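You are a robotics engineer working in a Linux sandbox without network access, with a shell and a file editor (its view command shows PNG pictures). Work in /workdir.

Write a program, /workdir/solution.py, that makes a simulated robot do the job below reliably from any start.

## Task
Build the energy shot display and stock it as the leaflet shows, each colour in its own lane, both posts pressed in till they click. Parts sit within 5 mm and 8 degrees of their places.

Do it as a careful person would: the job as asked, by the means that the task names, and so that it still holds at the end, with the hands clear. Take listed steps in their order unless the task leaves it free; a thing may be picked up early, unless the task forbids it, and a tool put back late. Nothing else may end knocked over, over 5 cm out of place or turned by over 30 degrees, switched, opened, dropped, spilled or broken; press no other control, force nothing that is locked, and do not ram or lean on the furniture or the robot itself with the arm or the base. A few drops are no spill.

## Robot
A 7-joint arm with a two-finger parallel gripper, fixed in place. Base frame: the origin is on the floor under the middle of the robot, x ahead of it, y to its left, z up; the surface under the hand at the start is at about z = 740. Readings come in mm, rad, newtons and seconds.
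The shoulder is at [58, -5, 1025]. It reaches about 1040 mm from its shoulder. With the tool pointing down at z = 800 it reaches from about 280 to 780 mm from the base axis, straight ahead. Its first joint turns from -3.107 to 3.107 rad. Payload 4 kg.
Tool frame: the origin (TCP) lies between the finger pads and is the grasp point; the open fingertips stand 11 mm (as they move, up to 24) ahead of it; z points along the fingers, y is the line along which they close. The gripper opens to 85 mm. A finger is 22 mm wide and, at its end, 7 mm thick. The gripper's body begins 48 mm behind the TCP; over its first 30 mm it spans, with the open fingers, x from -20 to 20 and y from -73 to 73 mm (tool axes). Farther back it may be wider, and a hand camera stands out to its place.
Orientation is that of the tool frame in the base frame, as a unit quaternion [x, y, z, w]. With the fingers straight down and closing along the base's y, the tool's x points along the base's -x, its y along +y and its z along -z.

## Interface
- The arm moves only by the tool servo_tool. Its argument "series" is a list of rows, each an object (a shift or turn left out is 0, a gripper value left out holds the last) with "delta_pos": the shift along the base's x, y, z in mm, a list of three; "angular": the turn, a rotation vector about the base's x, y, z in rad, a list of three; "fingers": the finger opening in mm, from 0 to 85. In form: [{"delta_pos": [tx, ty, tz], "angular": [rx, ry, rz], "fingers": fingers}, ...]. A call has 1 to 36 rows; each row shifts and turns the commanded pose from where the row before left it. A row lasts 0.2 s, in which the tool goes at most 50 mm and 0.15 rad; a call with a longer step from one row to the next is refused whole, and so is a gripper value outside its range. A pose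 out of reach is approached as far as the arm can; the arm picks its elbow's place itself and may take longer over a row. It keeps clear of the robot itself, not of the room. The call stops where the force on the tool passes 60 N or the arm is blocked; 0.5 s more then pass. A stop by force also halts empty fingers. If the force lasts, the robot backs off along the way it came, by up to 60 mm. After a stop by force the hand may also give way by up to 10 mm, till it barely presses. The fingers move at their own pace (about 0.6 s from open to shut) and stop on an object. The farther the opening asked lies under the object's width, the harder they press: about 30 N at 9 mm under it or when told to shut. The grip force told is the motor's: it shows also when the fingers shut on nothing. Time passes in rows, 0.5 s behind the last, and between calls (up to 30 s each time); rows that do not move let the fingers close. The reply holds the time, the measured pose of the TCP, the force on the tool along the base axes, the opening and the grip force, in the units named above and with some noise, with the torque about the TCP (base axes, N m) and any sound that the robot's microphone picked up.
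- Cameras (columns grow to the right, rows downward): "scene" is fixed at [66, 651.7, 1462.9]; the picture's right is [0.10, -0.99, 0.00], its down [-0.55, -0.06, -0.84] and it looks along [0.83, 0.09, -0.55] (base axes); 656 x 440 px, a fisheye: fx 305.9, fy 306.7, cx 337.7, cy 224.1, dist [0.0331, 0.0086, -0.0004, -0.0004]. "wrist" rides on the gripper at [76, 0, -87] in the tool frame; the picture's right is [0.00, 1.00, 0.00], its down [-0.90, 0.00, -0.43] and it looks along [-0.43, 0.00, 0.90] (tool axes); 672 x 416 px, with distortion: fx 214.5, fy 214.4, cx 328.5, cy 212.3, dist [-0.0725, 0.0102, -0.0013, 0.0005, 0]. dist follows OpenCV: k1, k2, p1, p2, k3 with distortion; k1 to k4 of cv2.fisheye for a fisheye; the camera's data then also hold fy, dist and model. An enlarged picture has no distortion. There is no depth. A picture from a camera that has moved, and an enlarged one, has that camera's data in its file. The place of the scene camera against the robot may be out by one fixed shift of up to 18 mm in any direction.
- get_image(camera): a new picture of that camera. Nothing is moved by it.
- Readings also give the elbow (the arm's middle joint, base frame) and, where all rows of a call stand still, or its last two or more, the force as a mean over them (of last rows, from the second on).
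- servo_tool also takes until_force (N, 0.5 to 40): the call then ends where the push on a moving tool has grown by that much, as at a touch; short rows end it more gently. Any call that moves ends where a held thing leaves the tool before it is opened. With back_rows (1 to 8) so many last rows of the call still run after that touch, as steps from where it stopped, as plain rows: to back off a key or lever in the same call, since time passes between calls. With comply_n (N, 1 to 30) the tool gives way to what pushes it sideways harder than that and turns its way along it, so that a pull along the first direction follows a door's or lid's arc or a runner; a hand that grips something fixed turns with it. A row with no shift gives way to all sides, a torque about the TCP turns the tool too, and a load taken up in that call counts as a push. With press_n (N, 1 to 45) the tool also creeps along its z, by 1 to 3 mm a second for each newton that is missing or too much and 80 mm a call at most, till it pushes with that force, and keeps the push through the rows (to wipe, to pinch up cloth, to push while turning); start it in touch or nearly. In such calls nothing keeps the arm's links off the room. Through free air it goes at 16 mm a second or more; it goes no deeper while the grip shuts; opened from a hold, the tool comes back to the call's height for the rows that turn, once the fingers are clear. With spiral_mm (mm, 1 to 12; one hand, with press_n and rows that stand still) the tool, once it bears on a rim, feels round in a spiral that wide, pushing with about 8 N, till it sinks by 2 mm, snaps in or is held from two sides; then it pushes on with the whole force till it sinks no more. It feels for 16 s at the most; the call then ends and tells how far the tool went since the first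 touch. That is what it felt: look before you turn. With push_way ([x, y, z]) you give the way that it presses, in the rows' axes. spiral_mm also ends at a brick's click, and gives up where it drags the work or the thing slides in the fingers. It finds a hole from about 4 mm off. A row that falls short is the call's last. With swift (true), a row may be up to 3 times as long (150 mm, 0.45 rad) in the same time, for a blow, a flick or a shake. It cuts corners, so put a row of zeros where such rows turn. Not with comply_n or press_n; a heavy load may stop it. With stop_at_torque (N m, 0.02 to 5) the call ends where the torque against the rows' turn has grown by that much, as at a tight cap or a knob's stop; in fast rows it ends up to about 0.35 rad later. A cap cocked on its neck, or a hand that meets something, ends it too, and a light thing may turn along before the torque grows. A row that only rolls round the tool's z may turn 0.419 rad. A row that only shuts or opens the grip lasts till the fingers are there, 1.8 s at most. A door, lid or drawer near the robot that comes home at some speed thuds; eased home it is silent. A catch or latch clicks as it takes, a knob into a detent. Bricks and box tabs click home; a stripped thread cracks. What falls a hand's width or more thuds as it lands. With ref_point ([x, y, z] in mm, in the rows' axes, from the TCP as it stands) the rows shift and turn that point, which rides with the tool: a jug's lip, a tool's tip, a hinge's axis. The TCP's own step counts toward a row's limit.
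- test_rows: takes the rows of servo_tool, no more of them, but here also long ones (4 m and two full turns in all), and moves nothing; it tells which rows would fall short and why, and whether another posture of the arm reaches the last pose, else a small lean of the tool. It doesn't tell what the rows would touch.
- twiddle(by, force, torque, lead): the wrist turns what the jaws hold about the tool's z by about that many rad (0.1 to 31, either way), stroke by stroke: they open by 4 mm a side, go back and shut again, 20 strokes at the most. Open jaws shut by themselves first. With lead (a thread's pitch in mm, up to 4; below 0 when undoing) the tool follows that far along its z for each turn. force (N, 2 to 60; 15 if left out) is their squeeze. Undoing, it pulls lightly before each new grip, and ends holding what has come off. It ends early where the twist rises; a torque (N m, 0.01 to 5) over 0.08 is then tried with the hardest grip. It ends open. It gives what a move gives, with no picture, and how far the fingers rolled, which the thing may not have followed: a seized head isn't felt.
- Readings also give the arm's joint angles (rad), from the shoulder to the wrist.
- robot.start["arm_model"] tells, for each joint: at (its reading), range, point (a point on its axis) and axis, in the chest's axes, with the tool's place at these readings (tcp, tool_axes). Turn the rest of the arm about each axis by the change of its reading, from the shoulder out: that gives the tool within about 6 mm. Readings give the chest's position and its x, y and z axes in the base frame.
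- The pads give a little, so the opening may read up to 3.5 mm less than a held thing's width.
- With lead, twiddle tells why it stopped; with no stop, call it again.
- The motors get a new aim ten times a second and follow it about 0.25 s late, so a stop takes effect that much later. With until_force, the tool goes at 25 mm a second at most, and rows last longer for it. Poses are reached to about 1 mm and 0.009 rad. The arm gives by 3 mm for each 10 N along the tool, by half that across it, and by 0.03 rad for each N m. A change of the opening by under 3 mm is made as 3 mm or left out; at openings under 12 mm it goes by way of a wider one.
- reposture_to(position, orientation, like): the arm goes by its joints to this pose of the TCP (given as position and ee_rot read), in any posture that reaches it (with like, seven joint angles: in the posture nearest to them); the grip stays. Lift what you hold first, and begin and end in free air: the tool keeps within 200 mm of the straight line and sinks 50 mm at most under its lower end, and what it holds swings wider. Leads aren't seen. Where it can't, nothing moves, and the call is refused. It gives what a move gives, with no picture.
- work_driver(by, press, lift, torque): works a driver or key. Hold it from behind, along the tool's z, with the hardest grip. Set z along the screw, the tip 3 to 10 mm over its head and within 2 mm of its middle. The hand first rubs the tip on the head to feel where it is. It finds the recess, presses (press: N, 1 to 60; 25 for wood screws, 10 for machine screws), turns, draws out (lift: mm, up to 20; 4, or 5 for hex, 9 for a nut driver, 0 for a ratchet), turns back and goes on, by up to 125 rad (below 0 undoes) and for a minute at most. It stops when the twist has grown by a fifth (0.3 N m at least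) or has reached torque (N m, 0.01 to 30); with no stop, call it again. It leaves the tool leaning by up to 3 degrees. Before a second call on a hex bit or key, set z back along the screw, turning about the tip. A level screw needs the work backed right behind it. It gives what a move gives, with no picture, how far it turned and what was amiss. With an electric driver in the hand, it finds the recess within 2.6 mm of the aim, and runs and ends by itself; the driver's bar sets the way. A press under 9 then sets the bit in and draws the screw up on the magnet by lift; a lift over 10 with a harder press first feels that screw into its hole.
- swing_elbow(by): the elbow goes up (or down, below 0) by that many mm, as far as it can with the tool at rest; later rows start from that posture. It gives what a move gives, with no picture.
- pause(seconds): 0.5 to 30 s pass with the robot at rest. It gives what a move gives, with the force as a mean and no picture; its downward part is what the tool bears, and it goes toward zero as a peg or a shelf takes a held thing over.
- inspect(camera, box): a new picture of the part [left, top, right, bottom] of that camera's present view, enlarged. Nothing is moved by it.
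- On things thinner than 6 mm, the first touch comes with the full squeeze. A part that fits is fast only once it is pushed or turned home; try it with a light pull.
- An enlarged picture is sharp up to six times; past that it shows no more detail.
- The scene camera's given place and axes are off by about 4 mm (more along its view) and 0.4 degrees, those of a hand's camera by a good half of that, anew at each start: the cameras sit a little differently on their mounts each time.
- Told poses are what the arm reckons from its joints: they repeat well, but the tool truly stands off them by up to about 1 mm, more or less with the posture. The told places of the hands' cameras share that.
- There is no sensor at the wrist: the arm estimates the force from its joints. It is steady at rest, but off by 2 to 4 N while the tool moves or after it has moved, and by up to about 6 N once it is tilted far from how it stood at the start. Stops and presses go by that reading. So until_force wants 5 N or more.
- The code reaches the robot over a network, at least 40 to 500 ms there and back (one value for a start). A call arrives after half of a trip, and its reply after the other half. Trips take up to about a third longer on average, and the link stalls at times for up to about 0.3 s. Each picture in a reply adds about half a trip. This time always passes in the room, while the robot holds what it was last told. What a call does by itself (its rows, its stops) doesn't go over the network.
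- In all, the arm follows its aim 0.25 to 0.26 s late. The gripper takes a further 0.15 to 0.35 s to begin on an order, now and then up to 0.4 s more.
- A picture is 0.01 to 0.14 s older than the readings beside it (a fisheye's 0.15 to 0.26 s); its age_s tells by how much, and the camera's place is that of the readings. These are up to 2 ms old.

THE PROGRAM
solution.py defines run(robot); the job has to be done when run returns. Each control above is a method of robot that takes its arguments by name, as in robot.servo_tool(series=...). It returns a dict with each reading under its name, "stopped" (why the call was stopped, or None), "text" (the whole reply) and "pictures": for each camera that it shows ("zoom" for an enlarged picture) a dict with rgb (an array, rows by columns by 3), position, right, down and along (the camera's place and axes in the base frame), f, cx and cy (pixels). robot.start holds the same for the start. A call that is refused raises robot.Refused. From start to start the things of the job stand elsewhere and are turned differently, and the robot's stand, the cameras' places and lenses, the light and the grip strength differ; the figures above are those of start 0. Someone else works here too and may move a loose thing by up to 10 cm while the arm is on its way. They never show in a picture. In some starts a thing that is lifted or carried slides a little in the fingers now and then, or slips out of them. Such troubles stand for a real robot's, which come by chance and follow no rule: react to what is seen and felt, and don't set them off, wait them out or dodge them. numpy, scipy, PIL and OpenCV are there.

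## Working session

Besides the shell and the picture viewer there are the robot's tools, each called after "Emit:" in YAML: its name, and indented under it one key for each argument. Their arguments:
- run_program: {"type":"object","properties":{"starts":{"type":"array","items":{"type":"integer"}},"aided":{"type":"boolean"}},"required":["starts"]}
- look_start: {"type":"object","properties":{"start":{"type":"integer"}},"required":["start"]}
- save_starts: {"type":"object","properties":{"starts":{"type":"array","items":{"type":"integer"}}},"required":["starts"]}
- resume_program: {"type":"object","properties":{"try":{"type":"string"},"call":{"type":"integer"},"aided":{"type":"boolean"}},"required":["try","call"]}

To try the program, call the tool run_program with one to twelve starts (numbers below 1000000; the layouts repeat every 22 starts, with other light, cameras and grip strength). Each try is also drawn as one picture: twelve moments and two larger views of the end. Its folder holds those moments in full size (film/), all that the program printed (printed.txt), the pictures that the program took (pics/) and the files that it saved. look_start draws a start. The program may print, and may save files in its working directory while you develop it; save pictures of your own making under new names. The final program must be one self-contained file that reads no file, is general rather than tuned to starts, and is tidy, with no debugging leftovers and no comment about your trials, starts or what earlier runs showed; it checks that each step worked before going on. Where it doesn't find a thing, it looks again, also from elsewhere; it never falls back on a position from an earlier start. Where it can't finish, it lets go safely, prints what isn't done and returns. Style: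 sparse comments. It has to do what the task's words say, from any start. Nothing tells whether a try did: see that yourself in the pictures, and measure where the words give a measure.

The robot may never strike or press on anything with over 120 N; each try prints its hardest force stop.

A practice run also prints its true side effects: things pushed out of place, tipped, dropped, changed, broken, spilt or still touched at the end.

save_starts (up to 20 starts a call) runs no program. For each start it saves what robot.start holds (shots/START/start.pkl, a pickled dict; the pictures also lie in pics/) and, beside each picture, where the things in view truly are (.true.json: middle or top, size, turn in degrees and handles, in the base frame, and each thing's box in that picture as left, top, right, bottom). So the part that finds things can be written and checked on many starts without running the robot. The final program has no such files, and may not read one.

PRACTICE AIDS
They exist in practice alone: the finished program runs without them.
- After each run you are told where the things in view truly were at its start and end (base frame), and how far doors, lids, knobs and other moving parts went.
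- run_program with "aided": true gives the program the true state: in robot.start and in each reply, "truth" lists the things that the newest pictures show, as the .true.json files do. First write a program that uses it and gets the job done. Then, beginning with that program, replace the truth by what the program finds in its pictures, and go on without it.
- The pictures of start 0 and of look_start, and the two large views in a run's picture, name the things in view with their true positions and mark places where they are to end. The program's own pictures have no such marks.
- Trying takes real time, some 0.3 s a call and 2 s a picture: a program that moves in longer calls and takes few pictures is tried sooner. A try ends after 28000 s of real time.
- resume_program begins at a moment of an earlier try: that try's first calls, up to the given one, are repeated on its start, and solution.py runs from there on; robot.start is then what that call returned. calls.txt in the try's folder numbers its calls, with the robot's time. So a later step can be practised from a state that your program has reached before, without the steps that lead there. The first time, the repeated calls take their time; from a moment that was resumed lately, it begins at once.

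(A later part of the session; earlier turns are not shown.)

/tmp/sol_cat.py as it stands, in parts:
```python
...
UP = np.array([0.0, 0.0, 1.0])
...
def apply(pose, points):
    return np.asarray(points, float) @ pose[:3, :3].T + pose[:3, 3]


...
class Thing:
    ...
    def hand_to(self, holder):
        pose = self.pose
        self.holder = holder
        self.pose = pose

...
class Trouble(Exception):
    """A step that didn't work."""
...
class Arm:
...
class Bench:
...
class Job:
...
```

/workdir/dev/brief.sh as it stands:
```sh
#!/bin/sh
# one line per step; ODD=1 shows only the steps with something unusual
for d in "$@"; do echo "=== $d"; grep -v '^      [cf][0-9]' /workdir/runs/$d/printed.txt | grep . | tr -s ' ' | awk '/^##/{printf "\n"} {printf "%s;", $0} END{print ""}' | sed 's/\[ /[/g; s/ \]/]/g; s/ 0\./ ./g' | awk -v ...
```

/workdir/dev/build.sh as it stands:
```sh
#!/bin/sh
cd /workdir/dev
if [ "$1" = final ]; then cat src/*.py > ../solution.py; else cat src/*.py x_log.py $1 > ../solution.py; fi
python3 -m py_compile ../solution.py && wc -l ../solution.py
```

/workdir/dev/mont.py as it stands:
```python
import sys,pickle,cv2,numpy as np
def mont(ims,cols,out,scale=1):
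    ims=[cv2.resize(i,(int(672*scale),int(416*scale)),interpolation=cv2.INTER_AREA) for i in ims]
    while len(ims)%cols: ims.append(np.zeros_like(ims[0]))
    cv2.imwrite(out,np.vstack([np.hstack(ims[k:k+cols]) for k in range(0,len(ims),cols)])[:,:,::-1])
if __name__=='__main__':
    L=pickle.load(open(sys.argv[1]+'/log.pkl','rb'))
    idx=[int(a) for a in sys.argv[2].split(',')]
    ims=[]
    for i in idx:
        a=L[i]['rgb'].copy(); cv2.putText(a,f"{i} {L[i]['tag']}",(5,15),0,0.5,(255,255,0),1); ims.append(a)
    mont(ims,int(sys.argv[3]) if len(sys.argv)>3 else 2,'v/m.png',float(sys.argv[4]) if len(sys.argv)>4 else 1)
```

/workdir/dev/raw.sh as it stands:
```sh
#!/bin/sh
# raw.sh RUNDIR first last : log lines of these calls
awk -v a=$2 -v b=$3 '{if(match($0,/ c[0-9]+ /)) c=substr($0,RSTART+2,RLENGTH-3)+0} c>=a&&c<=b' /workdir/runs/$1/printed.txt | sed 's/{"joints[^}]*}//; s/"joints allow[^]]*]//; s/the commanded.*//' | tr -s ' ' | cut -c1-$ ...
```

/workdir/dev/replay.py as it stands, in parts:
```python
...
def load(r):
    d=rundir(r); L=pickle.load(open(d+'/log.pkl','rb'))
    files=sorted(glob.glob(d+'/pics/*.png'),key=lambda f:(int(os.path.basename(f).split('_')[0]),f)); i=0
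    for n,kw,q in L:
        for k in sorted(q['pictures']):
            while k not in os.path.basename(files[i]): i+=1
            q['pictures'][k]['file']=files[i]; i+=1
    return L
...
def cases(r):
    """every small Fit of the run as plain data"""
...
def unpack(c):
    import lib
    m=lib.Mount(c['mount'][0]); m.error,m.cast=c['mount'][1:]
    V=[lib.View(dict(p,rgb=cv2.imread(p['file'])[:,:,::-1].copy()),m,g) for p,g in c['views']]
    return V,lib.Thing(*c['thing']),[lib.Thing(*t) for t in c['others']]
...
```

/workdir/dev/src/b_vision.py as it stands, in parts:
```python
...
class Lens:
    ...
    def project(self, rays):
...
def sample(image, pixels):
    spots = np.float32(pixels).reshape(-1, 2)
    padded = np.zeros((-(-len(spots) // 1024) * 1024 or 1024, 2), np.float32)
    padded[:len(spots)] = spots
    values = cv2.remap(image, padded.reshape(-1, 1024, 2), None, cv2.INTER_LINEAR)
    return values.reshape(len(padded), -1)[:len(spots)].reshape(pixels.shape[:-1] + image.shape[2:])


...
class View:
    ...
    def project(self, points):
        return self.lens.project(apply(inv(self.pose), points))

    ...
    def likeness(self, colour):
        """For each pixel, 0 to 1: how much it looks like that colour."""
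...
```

Emit:
run_program:
  starts: [12,15]
  aided: true

```text
start 12: the program ran to its end; ended at 948 s after 388 calls; force stops 0; side effects: none; picture: runs/014_start12/film.png
truly, at the start (base frame, mm): display foot middle [380.0, 377.0, 760.0], turned -54.0 degrees; lane divider middle [86.0, 671.0, 779.0], turned 65.0 degrees; lane divider middle [131.0, 650.0, 779.0], turned 65.0 degrees; lane divider middle [177.0, 629.0, 779.0], turned 65.0 degrees; lane divider middle [222.0, 608.0, 779.0], turned 65.0 degrees; yellow panel middle [203.0, 744.0, 792.0], turned -25.0 degrees; header sign middle [252.0, 215.0, 771.0], turned -50.0 degrees; orange price tag middle [93.0, 508.0, 776.0], turned -25.0 degrees; orange shot bottle middle [550.0, 463.0, 793.0], turned 134.0 degrees; orange shot bottle middle [466.0, 198.0, 793.0], turned -51.0 degrees; orange shot bottle middle [491.0, 34.0, 793.0], turned 127.0 degrees; green price tag middle [187.0, 503.0, 776.0], turned -25.0 degrees; green shot bottle middle [636.0, 264.0, 793.0], turned -131.0 degrees; green shot bottle middle [423.0, 115.0, 793.0], turned -37.0 degrees; green shot bottle middle [712.0, 186.0, 793.0], turned 36.0 degrees; purple price tag middle [28.0, 577.0, 776.0], turned -25.0 degrees
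truly, at the end (base frame, mm): display foot middle [380.0, 377.0, 760.0], turned -54.0 degrees; lane divider middle [447.0, 277.0, 780.0], turned 36.0 degrees; lane divider middle [400.0, 342.0, 780.0], turned 36.0 degrees; lane divider middle [353.0, 407.0, 780.0], turned 36.0 degrees; lane divider middle [306.0, 471.0, 780.0], turned 36.0 degrees; yellow panel middle [443.0, 423.0, 793.0], turned -54.0 degrees; header sign middle [451.0, 428.0, 912.0], turned -54.0 degrees; orange price tag middle [260.0, 389.0, 777.0], turned 126.0 degrees; orange shot bottle middle [292.0, 413.0, 799.0], turned 170.0 degrees; orange shot bottle middle [367.0, 466.0, 799.0], turned -90.0 degrees; orange shot bottle middle [330.0, 440.0, 799.0], turned -107.0 degrees; green price tag middle [307.0, 323.0, 777.0], turned 126.0 degrees; green shot bottle middle [414.0, 402.0, 799.0], turned -95.0 degrees; green shot bottle middle [376.0, 375.0, 799.0], turned 73.0 degrees; green shot bottle middle [340.0, 348.0, 799.0], turned 101.0 degrees; purple price tag middle [354.0, 259.0, 777.0], turned 126.0 degrees
                                                                                                                                                                                                                                                                                                                                                                                                                                                                                                                                                                                                                                                                                                                                                                                                                                                                                                                                                                                                                                                                                                                                                                                                                                                                                                                                      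                                                                                                                                                                                                                                                                                                                                                                                                                                                                                                                                                                                                                                                                                                                                                                                                                                                                                                                                                                                                                                                                                                                                                                                                                                                            .

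start 15: the program ran to its end; ended at 843 s after 374 calls; force stops 0; side effects: none; picture: runs/014_start15/film.png
truly, at the start (base frame, mm): display foot middle [504.0, 26.0, 750.0], turned -2.0 degrees; lane divider middle [466.0, 386.0, 769.0], turned 1.0 degrees; lane divider middle [468.0, 336.0, 769.0], turned 1.0 degrees; lane divider middle [469.0, 286.0, 769.0], turned 1.0 degrees; lane divider middle [470.0, 236.0, 769.0], turned 1.0 degrees; yellow panel middle [583.0, 313.0, 782.0], turned -89.0 degrees; header sign middle [319.0, -24.0, 761.0], turned -88.0 degrees; orange price tag middle [323.0, 308.0, 766.0], turned -89.0 degrees; orange shot bottle middle [353.0, -454.0, 783.0], turned 111.0 degrees; orange shot bottle middle [435.0, -146.0, 783.0], turned 158.0 degrees; orange shot bottle middle [581.0, -217.0, 783.0], turned -84.0 degrees; green price tag middle [360.0, 220.0, 766.0], turned -89.0 degrees; green shot bottle middle [302.0, -369.0, 783.0], turned -65.0 degrees; green shot bottle middle [408.0, -335.0, 783.0], turned -120.0 degrees; green shot bottle middle [743.0, -370.0, 783.0], turned -92.0 degrees; purple price tag middle [356.0, 396.0, 766.0], turned -89.0 degrees
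truly, at the end (base frame, mm): display foot middle [504.0, 26.0, 750.0], turned -2.0 degrees; lane divider middle [624.0, 18.0, 770.0], turned 88.0 degrees; lane divider middle [544.0, 21.0, 770.0], turned 88.0 degrees; lane divider middle [464.0, 22.0, 770.0], turned 88.0 degrees; lane divider middle [384.0, 26.0, 770.0], turned 88.0 degrees; yellow panel middle [507.0, 104.0, 783.0], turned 178.0 degrees; header sign middle [506.0, 113.0, 903.0], turned -2.0 degrees; orange price tag middle [421.0, -62.0, 767.0], turned 178.0 degrees; orange shot bottle middle [426.0, 70.0, 789.0], turned -160.0 degrees; orange shot bottle middle [424.0, 24.0, 789.0], turned 171.0 degrees; orange shot bottle middle [422.0, -21.0, 789.0], turned -102.0 degrees; green price tag middle [501.0, -65.0, 767.0], turned 178.0 degrees; green shot bottle middle [504.0, 22.0, 789.0], turned -7.0 degrees; green shot bottle middle [505.0, 68.0, 789.0], turned -137.0 degrees; green shot bottle middle [503.0, -24.0, 789.0], turned -4.0 degrees; purple price tag middle [581.0, -67.0, 767.0], turned 178.0 degrees
                                                                                                                                                                                                                                                                                                                                                                                                                                                                                                                                                                                                                                                                                                                                                                                                                                                                                                                                                                                                                                                                                                                                                                                                                                                                                                                                                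                                                                                                                                                                                                                                                                                                                                                                                                                                                                                                                                                                                                                                                                                                                                                                                                                                                                                                                                                                                                                                                                                                                                                                                                                                                  .
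```

```bash
cd /workdir && W=200 dev/brief.sh 014_start12 014_start15
```

```text
=== 014_start12
 REVIEW c39 wood rack; ra .75 d4.3; at [149. 612. 756.] [0. . 1.];
## c48 yellow panel; ra .78; pa .67; touch .6; fo .92; pa .86; down [-0.2 -0.4 -22.];
## c67 white divider; ra .86; di 1.00; touch -0.1; fo .86; di .91; down [-0. .2 -21.8];
## c86 white divider; ra .84; di 1.00; touch -0.0; fo .85; di .95; down [-0.4 .2 -22.];
## c105 white divider; ra .95; di 1.00; touch .1; fo .70; di .95; down [-0.3 -0.1 -21.7];
## c124 white divider; ra .79; di 1.00; touch -0.0; fo .64; di .99; down [-0.2 -0.1 -22.2];
## c143 orange bottle; bo .86; fo .88; bo .70; down [0.9 -0.9 -21.7];
## c158 green bottle; bo .75; fo .85; bo .61; down [0.5 .1 -21.6];
## c173 purple bottle; bo .69; fo .92; bo .69; down [-0. -0.5 -22.3];
## c188 orange bottle; bo .86; fo .84; bo .66; down [0.5 -0.6 -21.7];
## c203 green bottle; bo .84 d1.2; fo .68; bo .48; down [-0.1 -0.2 -22.];
## c218 purple bottle; bo .58 d1.3; fo .68; bo .51; down [-0.5 -0. -22.2];
## c233 orange bottle; bo .87; fo .85; bo .66; down [-0.5 .6 -22.1];
## c248 green bottle; bo .79 d1.8; fo .89; bo .72; down [0.1 -0.3 -22.2];
## c263 purple bottle; bo .84 d1.7; fo .92; bo .74; down [0.5 .1 -22.2];
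## c278 orange tag; ra .85; ta .96; fo .84; ta .92; down [0.5 -0.6 -21.9];
## c293 green tag; ra .78; ta .93; fo .79; ta .91; down [0.3 -0.3 -22.1];
## c308 purple tag; ra .86; ta .81; fo .75 d1.4; ta .79; down [0.4 -0.6 -22.3];
## c323 grey post; st .72; po .64; fo .65; po .77; down [-0.1 -0.3 -20.6]; press True;
## c341 grey post; st .77; po .80; fo .63; po .91; down [-0.1 .2 -20.9]; press True; REVIEW c359 black foot; fo .91; at [380. 376. 760.] [0. . 1.];
## c368 red header; he .93; touch .1; he .97; down [0.1 -0.4 -16.];The display is built and stocked.;cpu 66 clock 948.0; .;
=== 014_start15

## c34 yellow panel; ra .83; pa .81; touch -0.2; fo .92; pa .94; down [-0.2 .5 -22.3];
## c53 white divider; ra .82; di 1.00; touch .2; fo .88; di .95; down [0.1 -0.5 -22.];
## c72 white divider; ra .92; di 1.00; touch .1; fo .88; di .90; down [-0.5 -0.1 -22.1];
## c91 white divider; ra .91; di 1.00; touch .2; fo .86; di .92; down [0.5 .3 -21.9];
## c110 white divider; ra .80; di 1.00; touch -0.0; fo .86; di .97; down [0.1 .3 -22.1];
## c129 orange bottle; bo .90; fo .77; bo .63; down [-0.5 .4 -22.];
## c144 green bottle; bo .82; fo .75; bo .70; down [0.9 .7 -22.3];
## c159 purple bottle; bo .77; fo .77; bo .78; down [-0.9 -0.2 -22.];
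## c174 orange bottle; bo .87; fo .86; bo .79; down [0.5 .3 -21.8];
## c189 green bottle; bo .82; fo .84; bo .80; down [0.1 . -21.7];
## c204 purple bottle; bo .74; fo .92; bo .78; down [-0.2 .3 -21.7];
## c219 orange bottle; bo .87; fo .90; bo .83; down [-0.7 .5 -21.7];
## c234 green bottle; bo .90; fo .91; bo .78; down [0. -0.5 -22.1];
## c249 purple bottle; bo 1.00; fo 1.00; bo .71; down [-0.3 .2 -21.9];
## c264 orange tag; ra .92; ta .96; fo .83; ta .90; down [0. -0.1 -22.];
## c279 green tag; ra .93; ta .94; fo .76; ta .91; down [-0.2 -0. -22.];
## c294 purple tag; ra .92; ta .83; fo .78; ta .89; down [-0.2 .1 -21.9];
## c309 grey post; st .80; po .72; fo .85; po .92; down [-0.8 .5 -20.8]; press True;
## c327 grey post; st .78; po .83; fo .69; po .91; down [0.7 .2 -20.7]; press True; REVIEW c345 black foot; fo .99; at [504. 26. 750.] [0. . 1.];
## c354 red header; he .68; touch 1.0; he .99; down [-0.9 -0.3 -15.8];The display is built and stocked.;cpu 63 clock 842.9; .;
```

```bash
cd /workdir/dev && python3 replay.py 014:12 c288,c303,c361,c364,c367,c44 3 0.75
```

```text
(no output)
```

View /workdir/v/m.png

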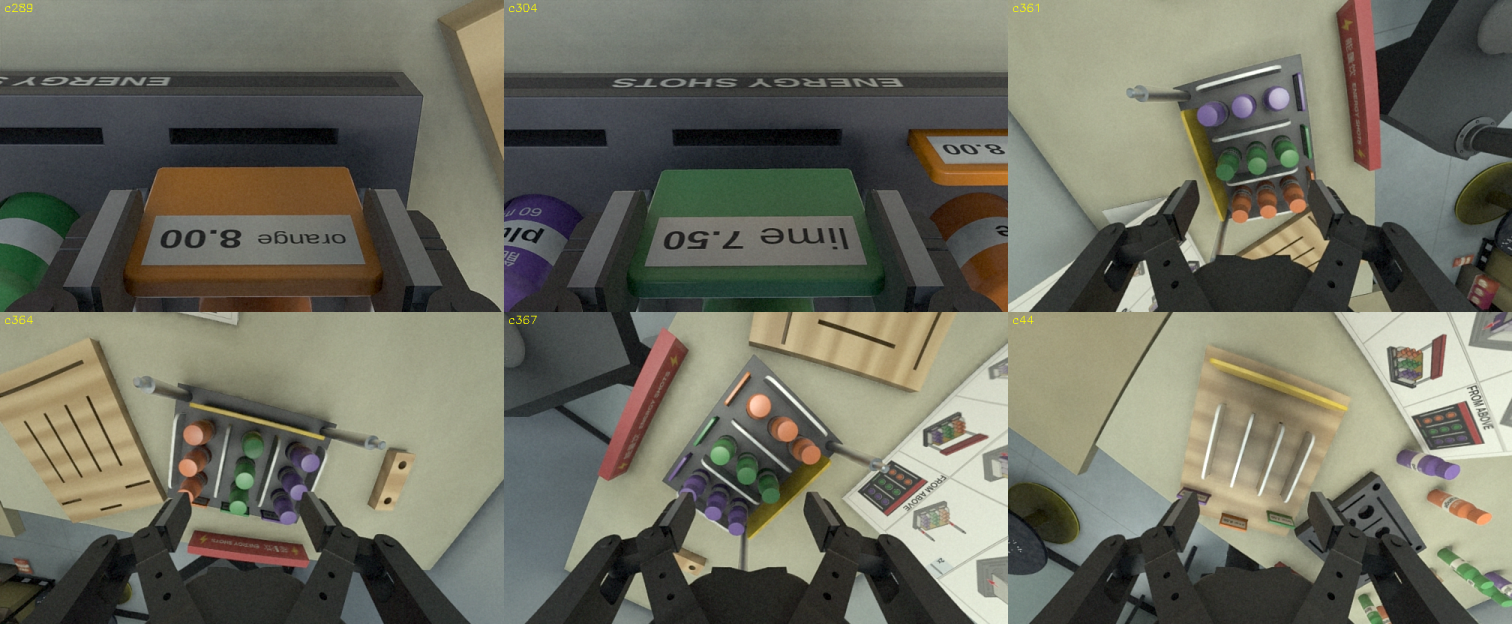

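```bash
cd /workdir/dev && cat > x_drop.py <<'E'


_P = {'panel': 0.8, 'divider': 0.5, 'bottle': 0.25, 'tag': 0.6, 'post': 0.7, 'header': 1.0}
_D = {}
_fill0, _servo0, _review0, _again0 = Job.fill, Arm.servo, Bench.review, Bench.find_again


def _fill(self, step):
    if 'rng' not in _D:
        _D['rng'] = np.random.default_rng(int(1000 * abs(self.arm.robot.start['pictures']['wrist']['cx'])) + _SEED)
    r = _D['rng']
    _D['left'] = int(r.integers(4, 24)) if r.random() < _P[step.kind] else None
    _D['job'], _D['takes'] = self, 0
    try:
        _fill0(self, step)
    except Trouble as t:
        print('   GAVE UP looking', t)
        if self.arm.load:
            raise
        if _D['part'] in self.bench.things:
            _D['part'].hand_to(self.bench.foot)


def _servo(self, rows, **o):
    if self.load and _D.get('left') is not None and not o:
        if _D['left'] < len(rows):
            k, _D['left'] = _D['left'], None
            rows = [dict(r) for r in rows[:k + 2]] + [{}, {}]
            rows[max(k - 1, 0)]['fingers'] = min(self.gap + 12, 85)
            print('   DROP c%d' % len(_LOG))
    
        else:
            _D['left'] -= len(rows)
    return _servo0(self, rows[:36], **o)


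def _review(self, thing):
    _D['n'], _D['thing'] = 0, thing
    return _review0(self, thing)


def _again(self, views, thing, middle):
    ok = _again0(self, views, thing, middle)
    _D['n'] += thing is _D['thing']
    if not ok and _D['n'] >= 2:
        raise Trouble('two spots searched')
    return ok


_take0 = Job.take


def _take(self, part, plan):
    _D['part'] = part
    _D['takes'] += 1
    if _D['takes'] > 7:
        raise_later()
    return _take0(self, part, plan)


_next0 = Job.next_move


def _next(self, parts, step):
    _D['part'] = parts[0]
    if _D['takes'] >= 7:
        raise Trouble('seven takes')
    return _next0(self, parts, step)


Job.fill, Arm.servo, Bench.review, Bench.find_again, Job.take, Job.next_move = _fill, _servo, _review, _again, _take, _next
_SEED = 0
E
./build.sh x_drop.py; cat > /tmp/t.py <<'E'
import sys; sys.path.insert(0,'/workdir/dev')
import replay
from lib import *
C=[c for c in replay.cases('013:9') if c['held'] and c['thing'][0]=='tag']
ims=[]
for c in C:
    V,th,O=replay.unpack(c); th.pose=c['pose']; side=np.sign(apply(inv(th.pose),V[0].eye)[1])
    x,z=np.meshgrid(np.arange(-32,32,0.2),np.arange(54,-4,-0.2)); P=np.dstack([x,0*x+2.5*side,z])
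    im=sample(V[0].rgb,V[0].project(apply(th.pose,P))); like=sample(V[0].likeness(th.colour),V[0].project(apply(th.pose,P)))
    r=like[:,45:55].mean(1)<0.5; print('z',z[1:,0][np.diff(r)],'x',x[0,1:][np.diff(like[50:58].mean(0)<0.5)]); ims.append(np.uint8(im))
E
python3 /tmp/t.py
```

```text
1677 ../solution.py
z [46.  26.  -0.2] x [-27.4 -24.   24.2  27.6]
z [45.6 25.6 -0.6] x [-26.6 -24.2  24.4  27.8]
z [46.  25.8 -0. ] x [-26.2 -24.2  24.2  27.6]
```

Emit:
run_program:
  starts: [2,6,7,16]
  aided: true

```text
start 2: the program ran to its end; ended at 1241 s after 539 calls; force stops 0; side effects: ds plum1 on the floor; picture: runs/015_start2/film.png
truly, at the start (base frame, mm): display foot middle [427.0, 307.0, 751.0], turned -48.0 degrees; lane divider middle [153.0, 610.0, 770.0], turned 57.0 degrees; lane divider middle [195.0, 583.0, 770.0], turned 57.0 degrees; lane divider middle [237.0, 556.0, 770.0], turned 57.0 degrees; lane divider middle [279.0, 528.0, 770.0], turned 57.0 degrees; yellow panel middle [279.0, 666.0, 783.0], turned -33.0 degrees; header sign middle [307.0, 164.0, 762.0], turned -50.0 degrees; orange price tag middle [137.0, 448.0, 767.0], turned -33.0 degrees; orange shot bottle middle [835.0, 53.0, 784.0], turned -56.0 degrees; orange shot bottle middle [540.0, 148.0, 784.0], turned -142.0 degrees; orange shot bottle middle [613.0, 389.0, 784.0], turned -174.0 degrees; green price tag middle [230.0, 429.0, 767.0], turned -33.0 degrees; green shot bottle middle [461.0, 58.0, 784.0], turned 176.0 degrees; green shot bottle middle [740.0, 5.0, 784.0], turned -104.0 degrees; green shot bottle middle [636.0, 184.0, 784.0], turned 82.0 degrees; purple price tag middle [82.0, 525.0, 767.0], turned -33.0 degrees
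truly, at the end (base frame, mm): display foot middle [427.0, 307.0, 751.0], turned -48.0 degrees; lane divider middle [409.0, 529.0, 743.0], turned 21.0 degrees; lane divider middle [341.0, 459.0, 739.0], turned 45.0 degrees; lane divider middle [397.0, 334.0, 771.0], turned 42.0 degrees; lane divider middle [344.0, 394.0, 771.0], turned 42.0 degrees; yellow panel middle [524.0, 419.0, 739.0], turned -48.0 degrees; header sign middle [307.0, 164.0, 762.0], turned -50.0 degrees; orange price tag middle [307.0, 306.0, 768.0], turned 132.0 degrees; orange shot bottle middle [336.0, 334.0, 790.0], turned 15.0 degrees; orange shot bottle middle [370.0, 364.0, 790.0], turned -55.0 degrees; orange shot bottle middle [405.0, 395.0, 790.0], turned -162.0 degrees; green price tag middle [360.0, 247.0, 768.0], turned -48.0 degrees; green shot bottle middle [424.0, 305.0, 790.0], turned -112.0 degrees; green shot bottle middle [390.0, 274.0, 790.0], turned -31.0 degrees; green shot bottle middle [458.0, 335.0, 790.0], turned 109.0 degrees; purple price tag middle [130.0, 534.0, 759.0], turned -49.0 degrees
                                                                                                                                                                                                                                                                                                                                                                                                                                                                                                                                                                                                                                                                                                                                                                                                                                                                                                                                                                                                                                                                                                                                                                                                                                                                                                                                     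                                                                                                                                                                                                                                                                                                                                                                                                                                                                                                                                                                                                                                                                                                                                                                                                                                                                                                                                                                                                                                                                                                                                                                                                                                                             .

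start 6: the program ran to its end; ended at 2371 s after 938 calls; force stops 0; side effects: none; picture: runs/015_start6/film.png
truly, at the start (base frame, mm): display foot middle [646.0, 48.0, 757.0], turned 5.0 degrees; lane divider middle [468.0, 452.0, 776.0], turned -4.0 degrees; lane divider middle [464.0, 403.0, 776.0], turned -4.0 degrees; lane divider middle [460.0, 353.0, 776.0], turned -4.0 degrees; lane divider middle [456.0, 303.0, 776.0], turned -4.0 degrees; yellow panel middle [577.0, 369.0, 789.0], turned -94.0 degrees; header sign middle [308.0, 8.0, 768.0], turned -87.0 degrees; orange price tag middle [318.0, 389.0, 773.0], turned -94.0 degrees; orange shot bottle middle [449.0, 179.0, 790.0], turned 22.0 degrees; orange shot bottle middle [565.0, -199.0, 790.0], turned -37.0 degrees; orange shot bottle middle [532.0, -365.0, 790.0], turned -61.0 degrees; green price tag middle [346.0, 298.0, 773.0], turned -94.0 degrees; green shot bottle middle [731.0, -178.0, 790.0], turned 121.0 degrees; green shot bottle middle [425.0, -24.0, 790.0], turned -124.0 degrees; green shot bottle middle [456.0, -415.0, 790.0], turned 6.0 degrees; purple price tag middle [359.0, 474.0, 773.0], turned -94.0 degrees
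truly, at the end (base frame, mm): display foot middle [623.0, 46.0, 757.0], turned 5.0 degrees; lane divider middle [743.0, 52.0, 777.0], turned -85.0 degrees; lane divider middle [548.0, 211.0, 745.0], turned -5.0 degrees; lane divider middle [583.0, 38.0, 777.0], turned -85.0 degrees; lane divider middle [503.0, 31.0, 777.0], turned -85.0 degrees; yellow panel middle [460.0, -198.0, 745.0], turned -58.0 degrees; header sign middle [643.0, -193.0, 768.0], turned 150.0 degrees; orange price tag middle [403.0, -14.0, 745.0], turned -90.0 degrees; orange shot bottle middle [544.0, 35.0, 796.0], turned -5.0 degrees; orange shot bottle middle [539.0, 81.0, 796.0], turned 43.0 degrees; orange shot bottle middle [547.0, -11.0, 796.0], turned -56.0 degrees; green price tag middle [383.0, 165.0, 745.0], turned -60.0 degrees; green shot bottle middle [628.0, -4.0, 796.0], turned 82.0 degrees; green shot bottle middle [623.0, 43.0, 796.0], turned -44.0 degrees; green shot bottle middle [619.0, 88.0, 796.0], turned 101.0 degrees; purple price tag middle [424.0, 436.0, 765.0], turned -91.0 degrees
                                                                                                                                                                                                                                                                                                                                                                                                                                                                                                                                                                                                                                                                                                                                                                                                                                                                                                                                                                                                                                                                                                                                                                                                                                                                                                                                               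                                                                                                                                                                                                                                                                                                                                                                                                                                                                                                                                                                                                                                                                                                                                                                                                                                                                                                                                                                                                                                                                                                                                                                                                                                                   .

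start 7: the program ran to its end; ended at 1121 s after 477 calls; force stops 0; side effects: none; picture: runs/015_start7/film.png
truly, at the start (base frame, mm): display foot middle [508.0, 32.0, 760.0], turned 91.0 degrees; lane divider middle [513.0, 421.0, 779.0], turned -12.0 degrees; lane divider middle [502.0, 372.0, 779.0], turned -12.0 degrees; lane divider middle [491.0, 324.0, 779.0], turned -12.0 degrees; lane divider middle [481.0, 275.0, 779.0], turned -12.0 degrees; yellow panel middle [609.0, 323.0, 792.0], turned -102.0 degrees; header sign middle [334.0, -5.0, 771.0], turned -96.0 degrees; orange price tag middle [355.0, 379.0, 776.0], turned -102.0 degrees; orange shot bottle middle [268.0, -125.0, 793.0], turned 100.0 degrees; orange shot bottle middle [381.0, -181.0, 793.0], turned -26.0 degrees; orange shot bottle middle [691.0, -436.0, 793.0], turned -123.0 degrees; green price tag middle [370.0, 286.0, 776.0], turned -102.0 degrees; green shot bottle middle [659.0, -133.0, 793.0], turned -116.0 degrees; green shot bottle middle [501.0, -171.0, 793.0], turned -130.0 degrees; green shot bottle middle [690.0, -354.0, 793.0], turned -106.0 degrees; purple price tag middle [408.0, 458.0, 776.0], turned -102.0 degrees
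truly, at the end (base frame, mm): display foot middle [508.0, 32.0, 760.0], turned 91.0 degrees; lane divider middle [732.0, -100.0, 748.0], turned 53.0 degrees; lane divider middle [527.0, 188.0, 767.0], turned -12.0 degrees; lane divider middle [513.0, -8.0, 780.0], turned 1.0 degrees; lane divider middle [514.0, -87.0, 780.0], turned 1.0 degrees; yellow panel middle [383.0, 43.0, 767.0], turned -89.0 degrees; header sign middle [328.0, -6.0, 771.0], turned -92.0 degrees; orange price tag middle [613.0, 309.0, 768.0], turned 66.0 degrees; orange shot bottle middle [514.0, -48.0, 799.0], turned 30.0 degrees; orange shot bottle middle [468.0, -49.0, 799.0], turned -41.0 degrees; orange shot bottle middle [560.0, -46.0, 799.0], turned -92.0 degrees; green price tag middle [433.0, 208.0, 759.0], turned -117.0 degrees; green shot bottle middle [466.0, 32.0, 799.0], turned -145.0 degrees; green shot bottle middle [512.0, 33.0, 799.0], turned -24.0 degrees; green shot bottle middle [558.0, 33.0, 799.0], turned -45.0 degrees; purple price tag middle [597.0, 114.0, 777.0], turned -89.0 degrees
                                                                                                                                                                                                                                                                                                                                                                                                                                                                                                                                                                                                                                                                                                                                                                                                                                                                                                                                                                                                                                                                                                                                                                                                                                                                                                                                              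                                                                                                                                                                                                                                                                                                                                                                                                                                                                                                                                                                                                                                                                                                                                                                                                                                                                                                                                                                                                                                                                                                                                                                                                                                                    .

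start 16: the program ran to its end; ended at 104 s after 37 calls; force stops 0; side effects: none; picture: runs/015_start16/film.png
truly, at the start (base frame, mm): display foot middle [440.0, 533.0, 746.0], turned 40.0 degrees; lane divider middle [46.0, 777.0, 765.0], turned 48.0 degrees; lane divider middle [83.0, 744.0, 765.0], turned 48.0 degrees; lane divider middle [121.0, 711.0, 765.0], turned 48.0 degrees; lane divider middle [158.0, 677.0, 765.0], turned 48.0 degrees; yellow panel middle [179.0, 813.0, 778.0], turned -42.0 degrees; header sign middle [203.0, 372.0, 757.0], turned -58.0 degrees; orange price tag middle [6.0, 619.0, 762.0], turned -42.0 degrees; orange shot bottle middle [462.0, 139.0, 779.0], turned 172.0 degrees; orange shot bottle middle [369.0, 275.0, 779.0], turned 57.0 degrees; orange shot bottle middle [602.0, 43.0, 779.0], turned 3.0 degrees; green price tag middle [95.0, 587.0, 762.0], turned -42.0 degrees; green shot bottle middle [751.0, 445.0, 779.0], turned 8.0 degrees; green shot bottle middle [442.0, 266.0, 779.0], turned -62.0 degrees; green shot bottle middle [543.0, 416.0, 779.0], turned 162.0 degrees; purple price tag middle [-37.0, 704.0, 762.0], turned -42.0 degrees
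truly, at the end (base frame, mm): display foot middle [402.0, 497.0, 746.0], turned 40.0 degrees; lane divider middle [46.0, 777.0, 765.0], turned 48.0 degrees; lane divider middle [83.0, 744.0, 765.0], turned 48.0 degrees; lane divider middle [121.0, 711.0, 765.0], turned 48.0 degrees; lane divider middle [158.0, 677.0, 765.0], turned 48.0 degrees; yellow panel middle [179.0, 813.0, 778.0], turned -42.0 degrees; header sign middle [203.0, 372.0, 757.0], turned -58.0 degrees; orange price tag middle [6.0, 619.0, 762.0], turned -42.0 degrees; orange shot bottle middle [462.0, 139.0, 779.0], turned 172.0 degrees; orange shot bottle middle [369.0, 275.0, 779.0], turned 57.0 degrees; orange shot bottle middle [602.0, 43.0, 779.0], turned 3.0 degrees; green price tag middle [95.0, 587.0, 762.0], turned -42.0 degrees; green shot bottle middle [751.0, 445.0, 779.0], turned 8.0 degrees; green shot bottle middle [442.0, 266.0, 779.0], turned -62.0 degrees; green shot bottle middle [543.0, 416.0, 779.0], turned 162.0 degrees; purple price tag middle [-37.0, 704.0, 762.0], turned -42.0 degrees
                                                                                                                                                                                                                                                                                                                                                                                                                                                                                                                                                                                                                                                                                                                                                                                                                                                                                                                                                                                                                                                                                                                                                                                                                                                                                                                                                  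                                                                                                                                                                                                                                                                                                                                                                                                                                                                                                                                                                                                                                                                                                                                                                                                                                                                                                                                                                                                                                                                                                                                                                                                                                                .
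```

```bash
cd /workdir
W=230 dev/raw.sh 015_start16 30 40; tail -n 6 runs/015_start16/printed.txt | cut -c1-200; ODD=1 W=420 dev/brief.sh 015_start2 015_start7
```

```text
 c30 57s servo 17 [499.4, 258.0, 1066.7] F [-1.0, -2.4, -1.5] g 85.1 0.0 
 c32 88s servo 1 [499.4, 257.9, 1066.7] F [-1.1, -2.6, -1.4] g 85.1 0.1 
 c33 95s servo 33 [473.9, 554.5, 813.7] F [-0.5, -2.5, 0.5] g 68.5 0.0 
 c34 98s servo 12 {'until_force': 10} [474.7, 555.1, 776.1] F [-0.5, -0.5, 1.8] g 68.5 1.0 stopped in row 11: FORCE 
 c35 99s servo 3 [474.7, 555.2, 776.1] F [-0.4, -0.4, 1.6] g 68.5 0.5 
Not done: yellow panel, white divider, white divider, white divider, white divider, orange bottle, green bottle, purple bottle, orange bottle, green bottle, purple bottle, orange bottle, green bottle, purple bottle, orange tag, gr
 c36 101s servo 7 [474.8, 555.3, 881.4] F [1.3, 0.9, -1.6] g 68.5 0.0 
 c37 104s servo 15 [300.2, 320.6, 1051.6] F [1.3, 1.5, -0.1] g 85.1 0.0 
cpu 47 clock 104.4
 .
      c35 99s servo 3  [474.7, 555.2, 776.1] F [-0.4, -0.4, 1.6] g 68.5 0.5  
Not done: yellow panel, white divider, white divider, white divider, white divider, orange bottle, green bottle, purple bottle, orange bottle, green bottle, purple bottle, orange bottle, green bottle,
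      c36 101s servo 7  [474.8, 555.3, 881.4] F [1.3, 0.9, -1.6] g 68.5 0.0  
      c37 104s servo 15  [300.2, 320.6, 1051.6] F [1.3, 1.5, -0.1] g 85.1 0.0  
cpu 47 clock 104.4
                                                                                                                                                                                                        
=== 015_start2
## c32 yellow panel; ra .80; pa .92; DROP c40;yellow panel: it slipped out of the fingers; looking again; REVIEW c42 yellow panel; fo .72; pa .12 d3.7; FALLEN0 yellow panel .81/0.88 .81/0.88 .81/0.88; at [465. 361. 799.] [0. -0. -1.]; GAVE UP looking no grip gets at it;
## c89 white divider; ra .88; di .93; DROP c97;white divider: it slipped out of the fingers; looking again; REVIEW c99 white divider; fo .74; ra .86; di .28 d1.3; FALLEN1 white divider .67/0.95 .52/0.64 .37/0.36; at [341. 460. 738.] [0. 1. .]; GAVE UP looking no grip gets at it;
## c108 white divider; ra .93; di 1.00; DROP c116;white divider: it slipped out of the fingers; looking again; REVIEW c118 white divider; fo .76; di .23 d1.4; FALLEN2 white divider .37/0.35 .36/0.35 .33/0.27; fo .91; he .86 d1.3; di .24; FALLEN3 white divider .48/0.56 .43/0.46 .43/0.46; at [303. 198. 750.] [-0.18 -0.16 -0.97]; GAVE UP looking no grip gets at it;
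## c166 purple bottle; bo .67; DROP c173;purple bottle: it slipped out of the fingers; looking again; REVIEW c175 purple bottle; st .84; bo .08; FALLEN4 purple bottle .22/0.22 .21/0.21 .20/0.20; GAVE UP looking the arm doesn't get there;
## c191 orange bottle; bo .82 d3.4; fo .83; bo .00; down [-0.2 .3 -22.1];
## c207 green bottle; bo .69; fo .91; bo .17; down [-0.7 -0.4 -21.9];
## c282 orange tag; ra .91; ta .92; DROP c290;orange tag: it slipped out of the fingers; looking again; REVIEW c292 orange tag; fo .79; ra .69; he .66 d1.6; ta .10 d3.0; FALLEN5 orange tag .57/0.55 .57/0.54 .56/0.53; at [258. 383. 742.] [0.12 -0.58 .81]; ta .52; SETDOWN c308 [0. . 1. 737.]; ta .20 d3.3;orange tag: it isn't where it was; looking again; REVIEW c317 orange tag; ta .30 d3.6; FALLEN6 orange tag .80/0.78 .
## c353 green tag; ra .82; ta .74; DROP c361;green tag: it slipped out of the fingers; looking again; REVIEW c363 green tag; fo .93; ra .95 d1.4; ta .14; FALLEN7 green tag .87/0.90 .86/0.89 .86/0.90; at [197. 468. 758.] [0. 1. .]; ta .99; SETDOWN c379 [0. -1. . 739.5]; ta .12 d2.5;green tag: it isn't where it was; looking again; REVIEW c388 green tag; fo .87; he .85 d1.4; st .26 d1.4; ta .12 d1.3; FALLEN8 green tag .
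## c436 purple tag; ra .95; ta .92; DROP c444;purple tag: it slipped out of the fingers; looking again; REVIEW c446 purple tag; ra .82; ta .17 d1.7; FALLEN9 purple tag .83/1.00 .81/0.88 .80/0.95; at [130. 536. 756.] [-0.03 .99 .1]; GAVE UP looking no grip gets at it;
## c455 grey post; st .77; po .74; DROP c462;grey post: it slipped out of the fingers; looking again; REVIEW c464 grey post; st .82; po .30; FALLEN10 grey post .37/0.52 .37/0.51 .36/0.51; at [744. -187. 750.] [0. .99 -0.14]; GAVE UP looking no grip gets at it;
## c473 grey post; st .70; po .74; DROP c481;grey post: it slipped out of the fingers; looking again; REVIEW c483 grey post; fo .84 d1.4; po .26 d2.5; FALLEN11 grey post .51/0.75 .47/0.67 .46/0.65; at [498. 204. 766.] [-0. 1. -0.1]; po .55 d2.4; SETDOWN c499 [0. -1. . 745.]; po .73 d4.7; SETDOWN c511 [0. . 1. 737.]; po .75; fo .65; po .84; down [-0.2 . -21.2]; press True; REVIEW c534 black foot;Not done: red header (
=== 015_start7
## c32 yellow panel; ra .83; pa .76; DROP c40;yellow panel: it slipped out of the fingers; looking again; REVIEW c42 yellow panel; fo .84; he .58 d5.5; FALLEN0 red header .58/0.38 .54/0.29 .53/0.28; pa .09 d2.2; FALLEN1 yellow panel .92/0.95 .92/0.95 .91/0.95; at [384. 43. 766.] [-0. .87 -0.49]; GAVE UP looking no grip gets at it;
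## c89 white divider; ra .98; di 1.00; DROP c97;white divider: it slipped out of the fingers; looking again; REVIEW c99 white divider; fo .85; ra .79; di .25 d3.5; FALLEN2 white divider .47/0.51 .43/0.43 .42/0.42; at [345. 48. 737.] [-0.42 .58 -0.7]; GAVE UP looking no grip gets at it;
## c108 white divider; ra .96; di 1.00; DROP c116;white divider: it slipped out of the fingers; looking again; REVIEW c118 white divider; fo .83; ra .84; di .21 d1.3; FALLEN3 white divider .72/0.99 .69/0.99 .67/0.99; at [495. 201. 775.] [-0.02 .97 .25]; di .95; SETDOWN c134 [1. . . 811.]; di .25 d4.7;white divider: it isn't where it was; looking again; REVIEW c143 white divider; bo .63 d1.4; di .15 d1.4; FALLEN4 whit
## c161 orange bottle; bo .21 d4.9;orange bottle: it isn't where it was; looking again; REVIEW c165 orange bottle; he .73 d5.8; bo .13 d3.0; FALLEN6 orange bottle .68/0.79 .68/0.79 .67/0.79; at [269. -125. 792.] [-0. . 1.]; bo .76; fo .85; bo .95; down [-0.1 .5 -23.5];
## c204 purple bottle; bo .70 d1.8; DROP c212;purple bottle: it slipped out of the fingers; looking again; REVIEW c214 purple bottle; bo .71; st .75; bo .12 d3.8; FALLEN7 purple bottle .86/0.90 .83/0.90 .83/0.89; at [400. -284. 762.] [-0. 1. -0.]; bo .85 d2.1; SETDOWN c230 [0. . 1. 746.]; bo .78; fo .85; bo .67; down [0.1 -0.5 -22.];
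## c340 orange tag; ra .92; ta .94; DROP c348;orange tag: it slipped out of the fingers; looking again; REVIEW c350 orange tag; fo .79; ra .76; ta .14 d2.5; FALLEN8 orange tag .33/0.30 .30/0.25 .30/0.25; fo .88; ta .10 d1.5; FALLEN9 orange tag .30/0.25 .30/0.24 .29/0.21; GAVE UP looking two spots searched;
## c368 green tag; ra .94; ta .96; DROP c376;green tag: it slipped out of the fingers; looking again; REVIEW c378 green tag; fo .76; ra .80; ta .15; FALLEN10 green tag .69/0.59 .69/0.60 .68/0.61; at [435. 208. 757.] [-0.38 .92 .13]; GAVE UP looking no grip gets at it;
## c387 purple tag; ra .97; ta .96; DROP c395;purple tag: it slipped out of the fingers; looking again; REVIEW c397 purple tag; ra .88; ta .19 d2.9; FALLEN11 purple tag .86/0.84 .85/0.83 .84/0.85; at [449. 383. 768.] [-0.01 1. -0.06]; ta .86 d1.4; SETDOWN c413 [0. -1. . 748.5]; ta .81 d2.2; SETDOWN c425 [0. . 1. 746.]; ta .82; fo .73; ta .83; down [-0.1 -0.2 -21.7];
## c445 grey post; st .72; po .70; DROP c452;grey post: it slipped out of the fingers; looking again; REVIEW c454 grey post; GAVE UP looking the arm doesn't get there;
## c458 grey post; st .48; po .70; DROP c466;grey post: it slipped out of the fingers; looking again; REVIEW c468 grey post; GAVE UP looking the arm doesn't get there; REVIEW c472 black foot;Not done: red header (the arm doesn't get there);cpu 134 clock 1120.4; .;
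```

```bash
cd /workdir && python3 - <<'E'
import pickle,numpy as np
np.set_printoptions(precision=2,suppress=True,linewidth=200)
L=pickle.load(open('runs/015_start16/log.pkl','rb'))
print([(i,[t['centre'][:2] for t in q.get('truth',[]) if 'foot' in t['name']]) for i,(n,k,q) in enumerate(L) if q['pictures']][-5:])
for r,idx in (('015_start7',(452,453,454,455,456,457)),('015_start2',(185,186,187,188,189,190,535,536,537))):
    L=pickle.load(open(f'runs/{r}/log.pkl','rb'))
    for i in idx:
        n,k,q=L[i]
        if 'position' in q: print(r[-2:],i,len(k['series']),q['position'],np.array(q['joint angles']),[ (a[:12],str(b)[:150]) for a,b in q.items() if 'reach' in a],(q['stopped'] or '')[:60])
E
ls runs/015_start16/film
```

```text
[(19, [[440.0, 533.0]]), (22, [[440.0, 533.0]]), (25, [[440.0, 533.0]]), (28, [[440.0, 533.0]]), (31, [[440.0, 533.0]])]
t7 452 5 [411.0, -384.3, 903.8] [-1.33  0.82 -0.94  1.43 -2.47 -1.23  2.53] [] 
t7 453 3 [411.0, -384.3, 903.7] [-1.33  0.82 -0.94  1.43 -2.47 -1.23  2.53] [] 
t7 454 5 [411.0, -384.1, 955.9] [-1.32  0.76 -0.95  1.35 -2.53 -1.34  2.58] [] 
t7 455 22 [414.6, -375.1, 955.5] [-1.35  1.39 -2.05  1.35 -1.7  -2.05  3.06] [('out of reach', 'row 10 (row 10: joint 6, 7 at its end (1 is at the shoulder); short by 1.0 mm and 0.122 rad)')] 
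t7 456 12 [414.8, -373.8, 954.7] [-1.35  1.39 -2.05  1.36 -1.71 -2.05  3.06] [('out of reach', 'row 1 (row 1: joint 6, 7 at its end (1 is at the shoulder); short by 1.0 mm and 0.122 rad)')] 
t7 457 12 [414.8, -373.8, 954.6] [-1.35  1.39 -2.05  1.36 -1.71 -2.05  3.06] [('out of reach', 'row 1 (row 1: joint 6, 7 at its end (1 is at the shoulder); short by 1.0 mm and 0.122 rad)')] 
t2 185 10 [724.9, -94.7, 946.7] [-0.3   1.15 -0.82  0.36  0.65  1.76  1.88] [] 
t2 187 1 [724.9, -94.7, 947.1] [-0.3   1.15 -0.82  0.36  0.65  1.76  1.87] [] 
t2 188 21 [750.8, -107.3, 946.3] [-0.29  1.05 -0.61  0.57  0.56  1.51 -0.17] [] 
t2 189 3 [750.9, -108.3, 945.8] [-0.29  1.04 -0.61  0.58  0.56  1.5  -0.15] [] 
t2 190 3 [750.8, -107.7, 946.0] [-0.29  1.04 -0.61  0.57  0.56  1.5  -0.16] [] 
t2 535 25 [488.3, 304.0, 946.4] [ 0.09  1.42 -2.08  1.4  -1.62 -2.05  3.06] [('out of reach', 'row 12 (row 12: joint 6, 7 at its end (1 is at the shoulder); short by 4.0 mm and 0.087 rad)')] 
t2 536 13 [487.0, 303.5, 946.7] [ 0.09  1.42 -2.08  1.4  -1.62 -2.05  3.06] [('out of reach', 'row 1 (row 1: joint 6, 7 at its end (1 is at the shoulder); short by 6.0 mm and 0.105 rad)')] 
t2 537 13 [485.9, 304.2, 945.6] [ 0.09  1.42 -2.08  1.41 -1.63 -2.05  3.05] [('out of reach', 'row 1 (row 1: joint 6, 7 at its end (1 is at the shoulder); short by 6.0 mm and 0.105 rad)')] 
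00_0s.png
01_5s.png
02_10s.png
03_24s.png
04_30s.png
05_36s.png
06_45s.png
07_52s.png
08_57s.png
09_95s.png
10_101s.png
11_104s.png
```

```bash
cd /workdir/dev && python3 - <<'E'
import cv2,pickle,numpy as np
from mont import mont
np.set_printoptions(precision=2,suppress=True,linewidth=200)
ims=[cv2.imread(f'/workdir/runs/015_start16/film/{n}.png')[:,:,::-1] for n in ('08_57s','09_95s','11_104s')]
mont(ims,3,'/workdir/v/m.png',0.75)
for r in ('015_start7','015_start2','015_start6'):
    L=pickle.load(open(f'/workdir/runs/{r}/log.pkl','rb')); prev=None
    for i,(n,k,q) in enumerate(L):
        if 'position' in q:
            j=np.array(q['joint angles'])
            if prev is not None and j[5]*prev[5]<0: print(r,i,prev,j)
            prev=j
E
```

```text
015_start7 419 [-0.92  0.71 -0.64  1.49  0.41  1.19 -0.32] [-1.38  1.43 -1.49  2.53 -0.9  -1.51  1.39]
015_start2 309 [ 0.31  0.75 -1.03  2.01  0.88  0.7   0.56] [ 0.6   0.92  0.58  1.8   0.59 -0.3  -1.04]
015_start2 314 [ 0.56  0.69  0.47  1.85  0.65 -0.14 -0.98] [ 0.07  0.9  -0.23  1.24  0.35  0.75 -0.42]
015_start2 330 [0.28 0.84 0.11 1.71 1.19 0.04 1.76] [ 0.3   0.94  0.17  1.63  1.18 -0.01  1.73]
015_start2 332 [ 0.32  0.93  0.19  1.63  1.18 -0.03  1.73] [ 0.19  0.88 -0.02  1.62  1.2   0.12  1.8 ]
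015_start2 334 [ 0.13  0.85 -0.12  1.61  1.16  0.2   1.88] [ 0.28  0.92  0.02  1.93 -0.33 -0.69  0.09]
015_start2 339 [ 0.32  0.7   0.06  2.02 -0.39 -0.56  0.15] [ 0.36  0.9   0.36  1.25 -0.33  0.75  0.04]
015_start2 350 [ 1.07  0.4   0.17  2.28 -0.07  0.17 -0.12] [ 1.02  0.54  0.11  2.32 -0.08 -0.01 -0.11]
015_start2 352 [ 1.03  0.54  0.12  2.32 -0.09 -0.01 -0.12] [ 1.06  0.44  0.15  2.33 -0.08  0.09 -0.12]
015_start2 417 [ 0.18  1.13  0.08  0.72 -0.15  1.89 -0.13] [-0.07  1.   -0.48  1.92  0.02 -0.62  0.48]
015_start2 422 [-0.12  0.78 -0.53  2.   -0.01 -0.49  0.45] [ 0.35  0.88  0.04  1.26 -0.13  0.72  0.27]
015_start2 433 [ 0.66  0.39 -0.02  2.29 -0.02  0.16  0.07] [ 0.63  0.54 -0.05  2.35 -0.02 -0.07  0.09]
015_start2 435 [ 0.63  0.54 -0.05  2.35 -0.02 -0.07  0.09] [ 0.62  0.44 -0.06  2.36 -0.02  0.03  0.09]
015_start2 493 [ 0.26  0.74 -0.4   1.15  0.17  1.33  1.89] [-0.82  1.26 -1.28  2.42 -0.72 -0.72  0.4 ]
015_start6 68 [-0.19  0.87 -0.91  1.12  0.56  1.44  1.65] [ 0.27  0.62  0.16  2.29  0.2  -0.47 -0.21]
015_start6 75 [ 0.24  0.67  0.14  2.18  0.23 -0.41 -0.24] [0.66 0.9  0.02 1.4  0.29 1.66 0.3 ]
015_start6 126 [ 0.69  0.64 -0.27  1.68  0.47  1.3   0.39] [-0.6   0.41 -0.06  2.26 -0.02 -0.3   0.04]
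015_start6 131 [-0.6   0.27 -0.07  2.28 -0.01 -0.18  0.03] [0.13 0.97 0.37 1.2  0.41 1.35 1.02]
015_start6 283 [ 0.52  0.94  1.02  2.28  0.4   0.07 -1.8 ] [ 0.5   1.07  0.97  2.28  0.34 -0.02 -1.83]
015_start6 285 [ 0.5   1.07  0.97  2.28  0.34 -0.02 -1.84] [ 0.57  1.    0.99  2.29  0.33  0.06 -1.83]
015_start6 791 [ 0.63  0.78  0.81  1.18 -0.45  1.41 -1.7 ] [ 1.11  0.87  0.71  2.2   0.01 -0.43 -0.78]
015_start6 798 [ 1.04  0.74  0.71  2.08  0.07 -0.25 -0.71] [-0.23  0.77  0.32  1.63 -0.2   1.56  0.12]
015_start6 816 [ 0.68  0.48  0.55  1.84 -0.61  0.22  0.37] [-0.17  0.79  0.13  1.83 -0.57 -0.18  0.3 ]
015_start6 820 [-0.17  0.79  0.1   1.9  -0.56 -0.25  0.28] [ 0.18  0.54  0.6   1.81 -0.58  0.22  0.25]
```

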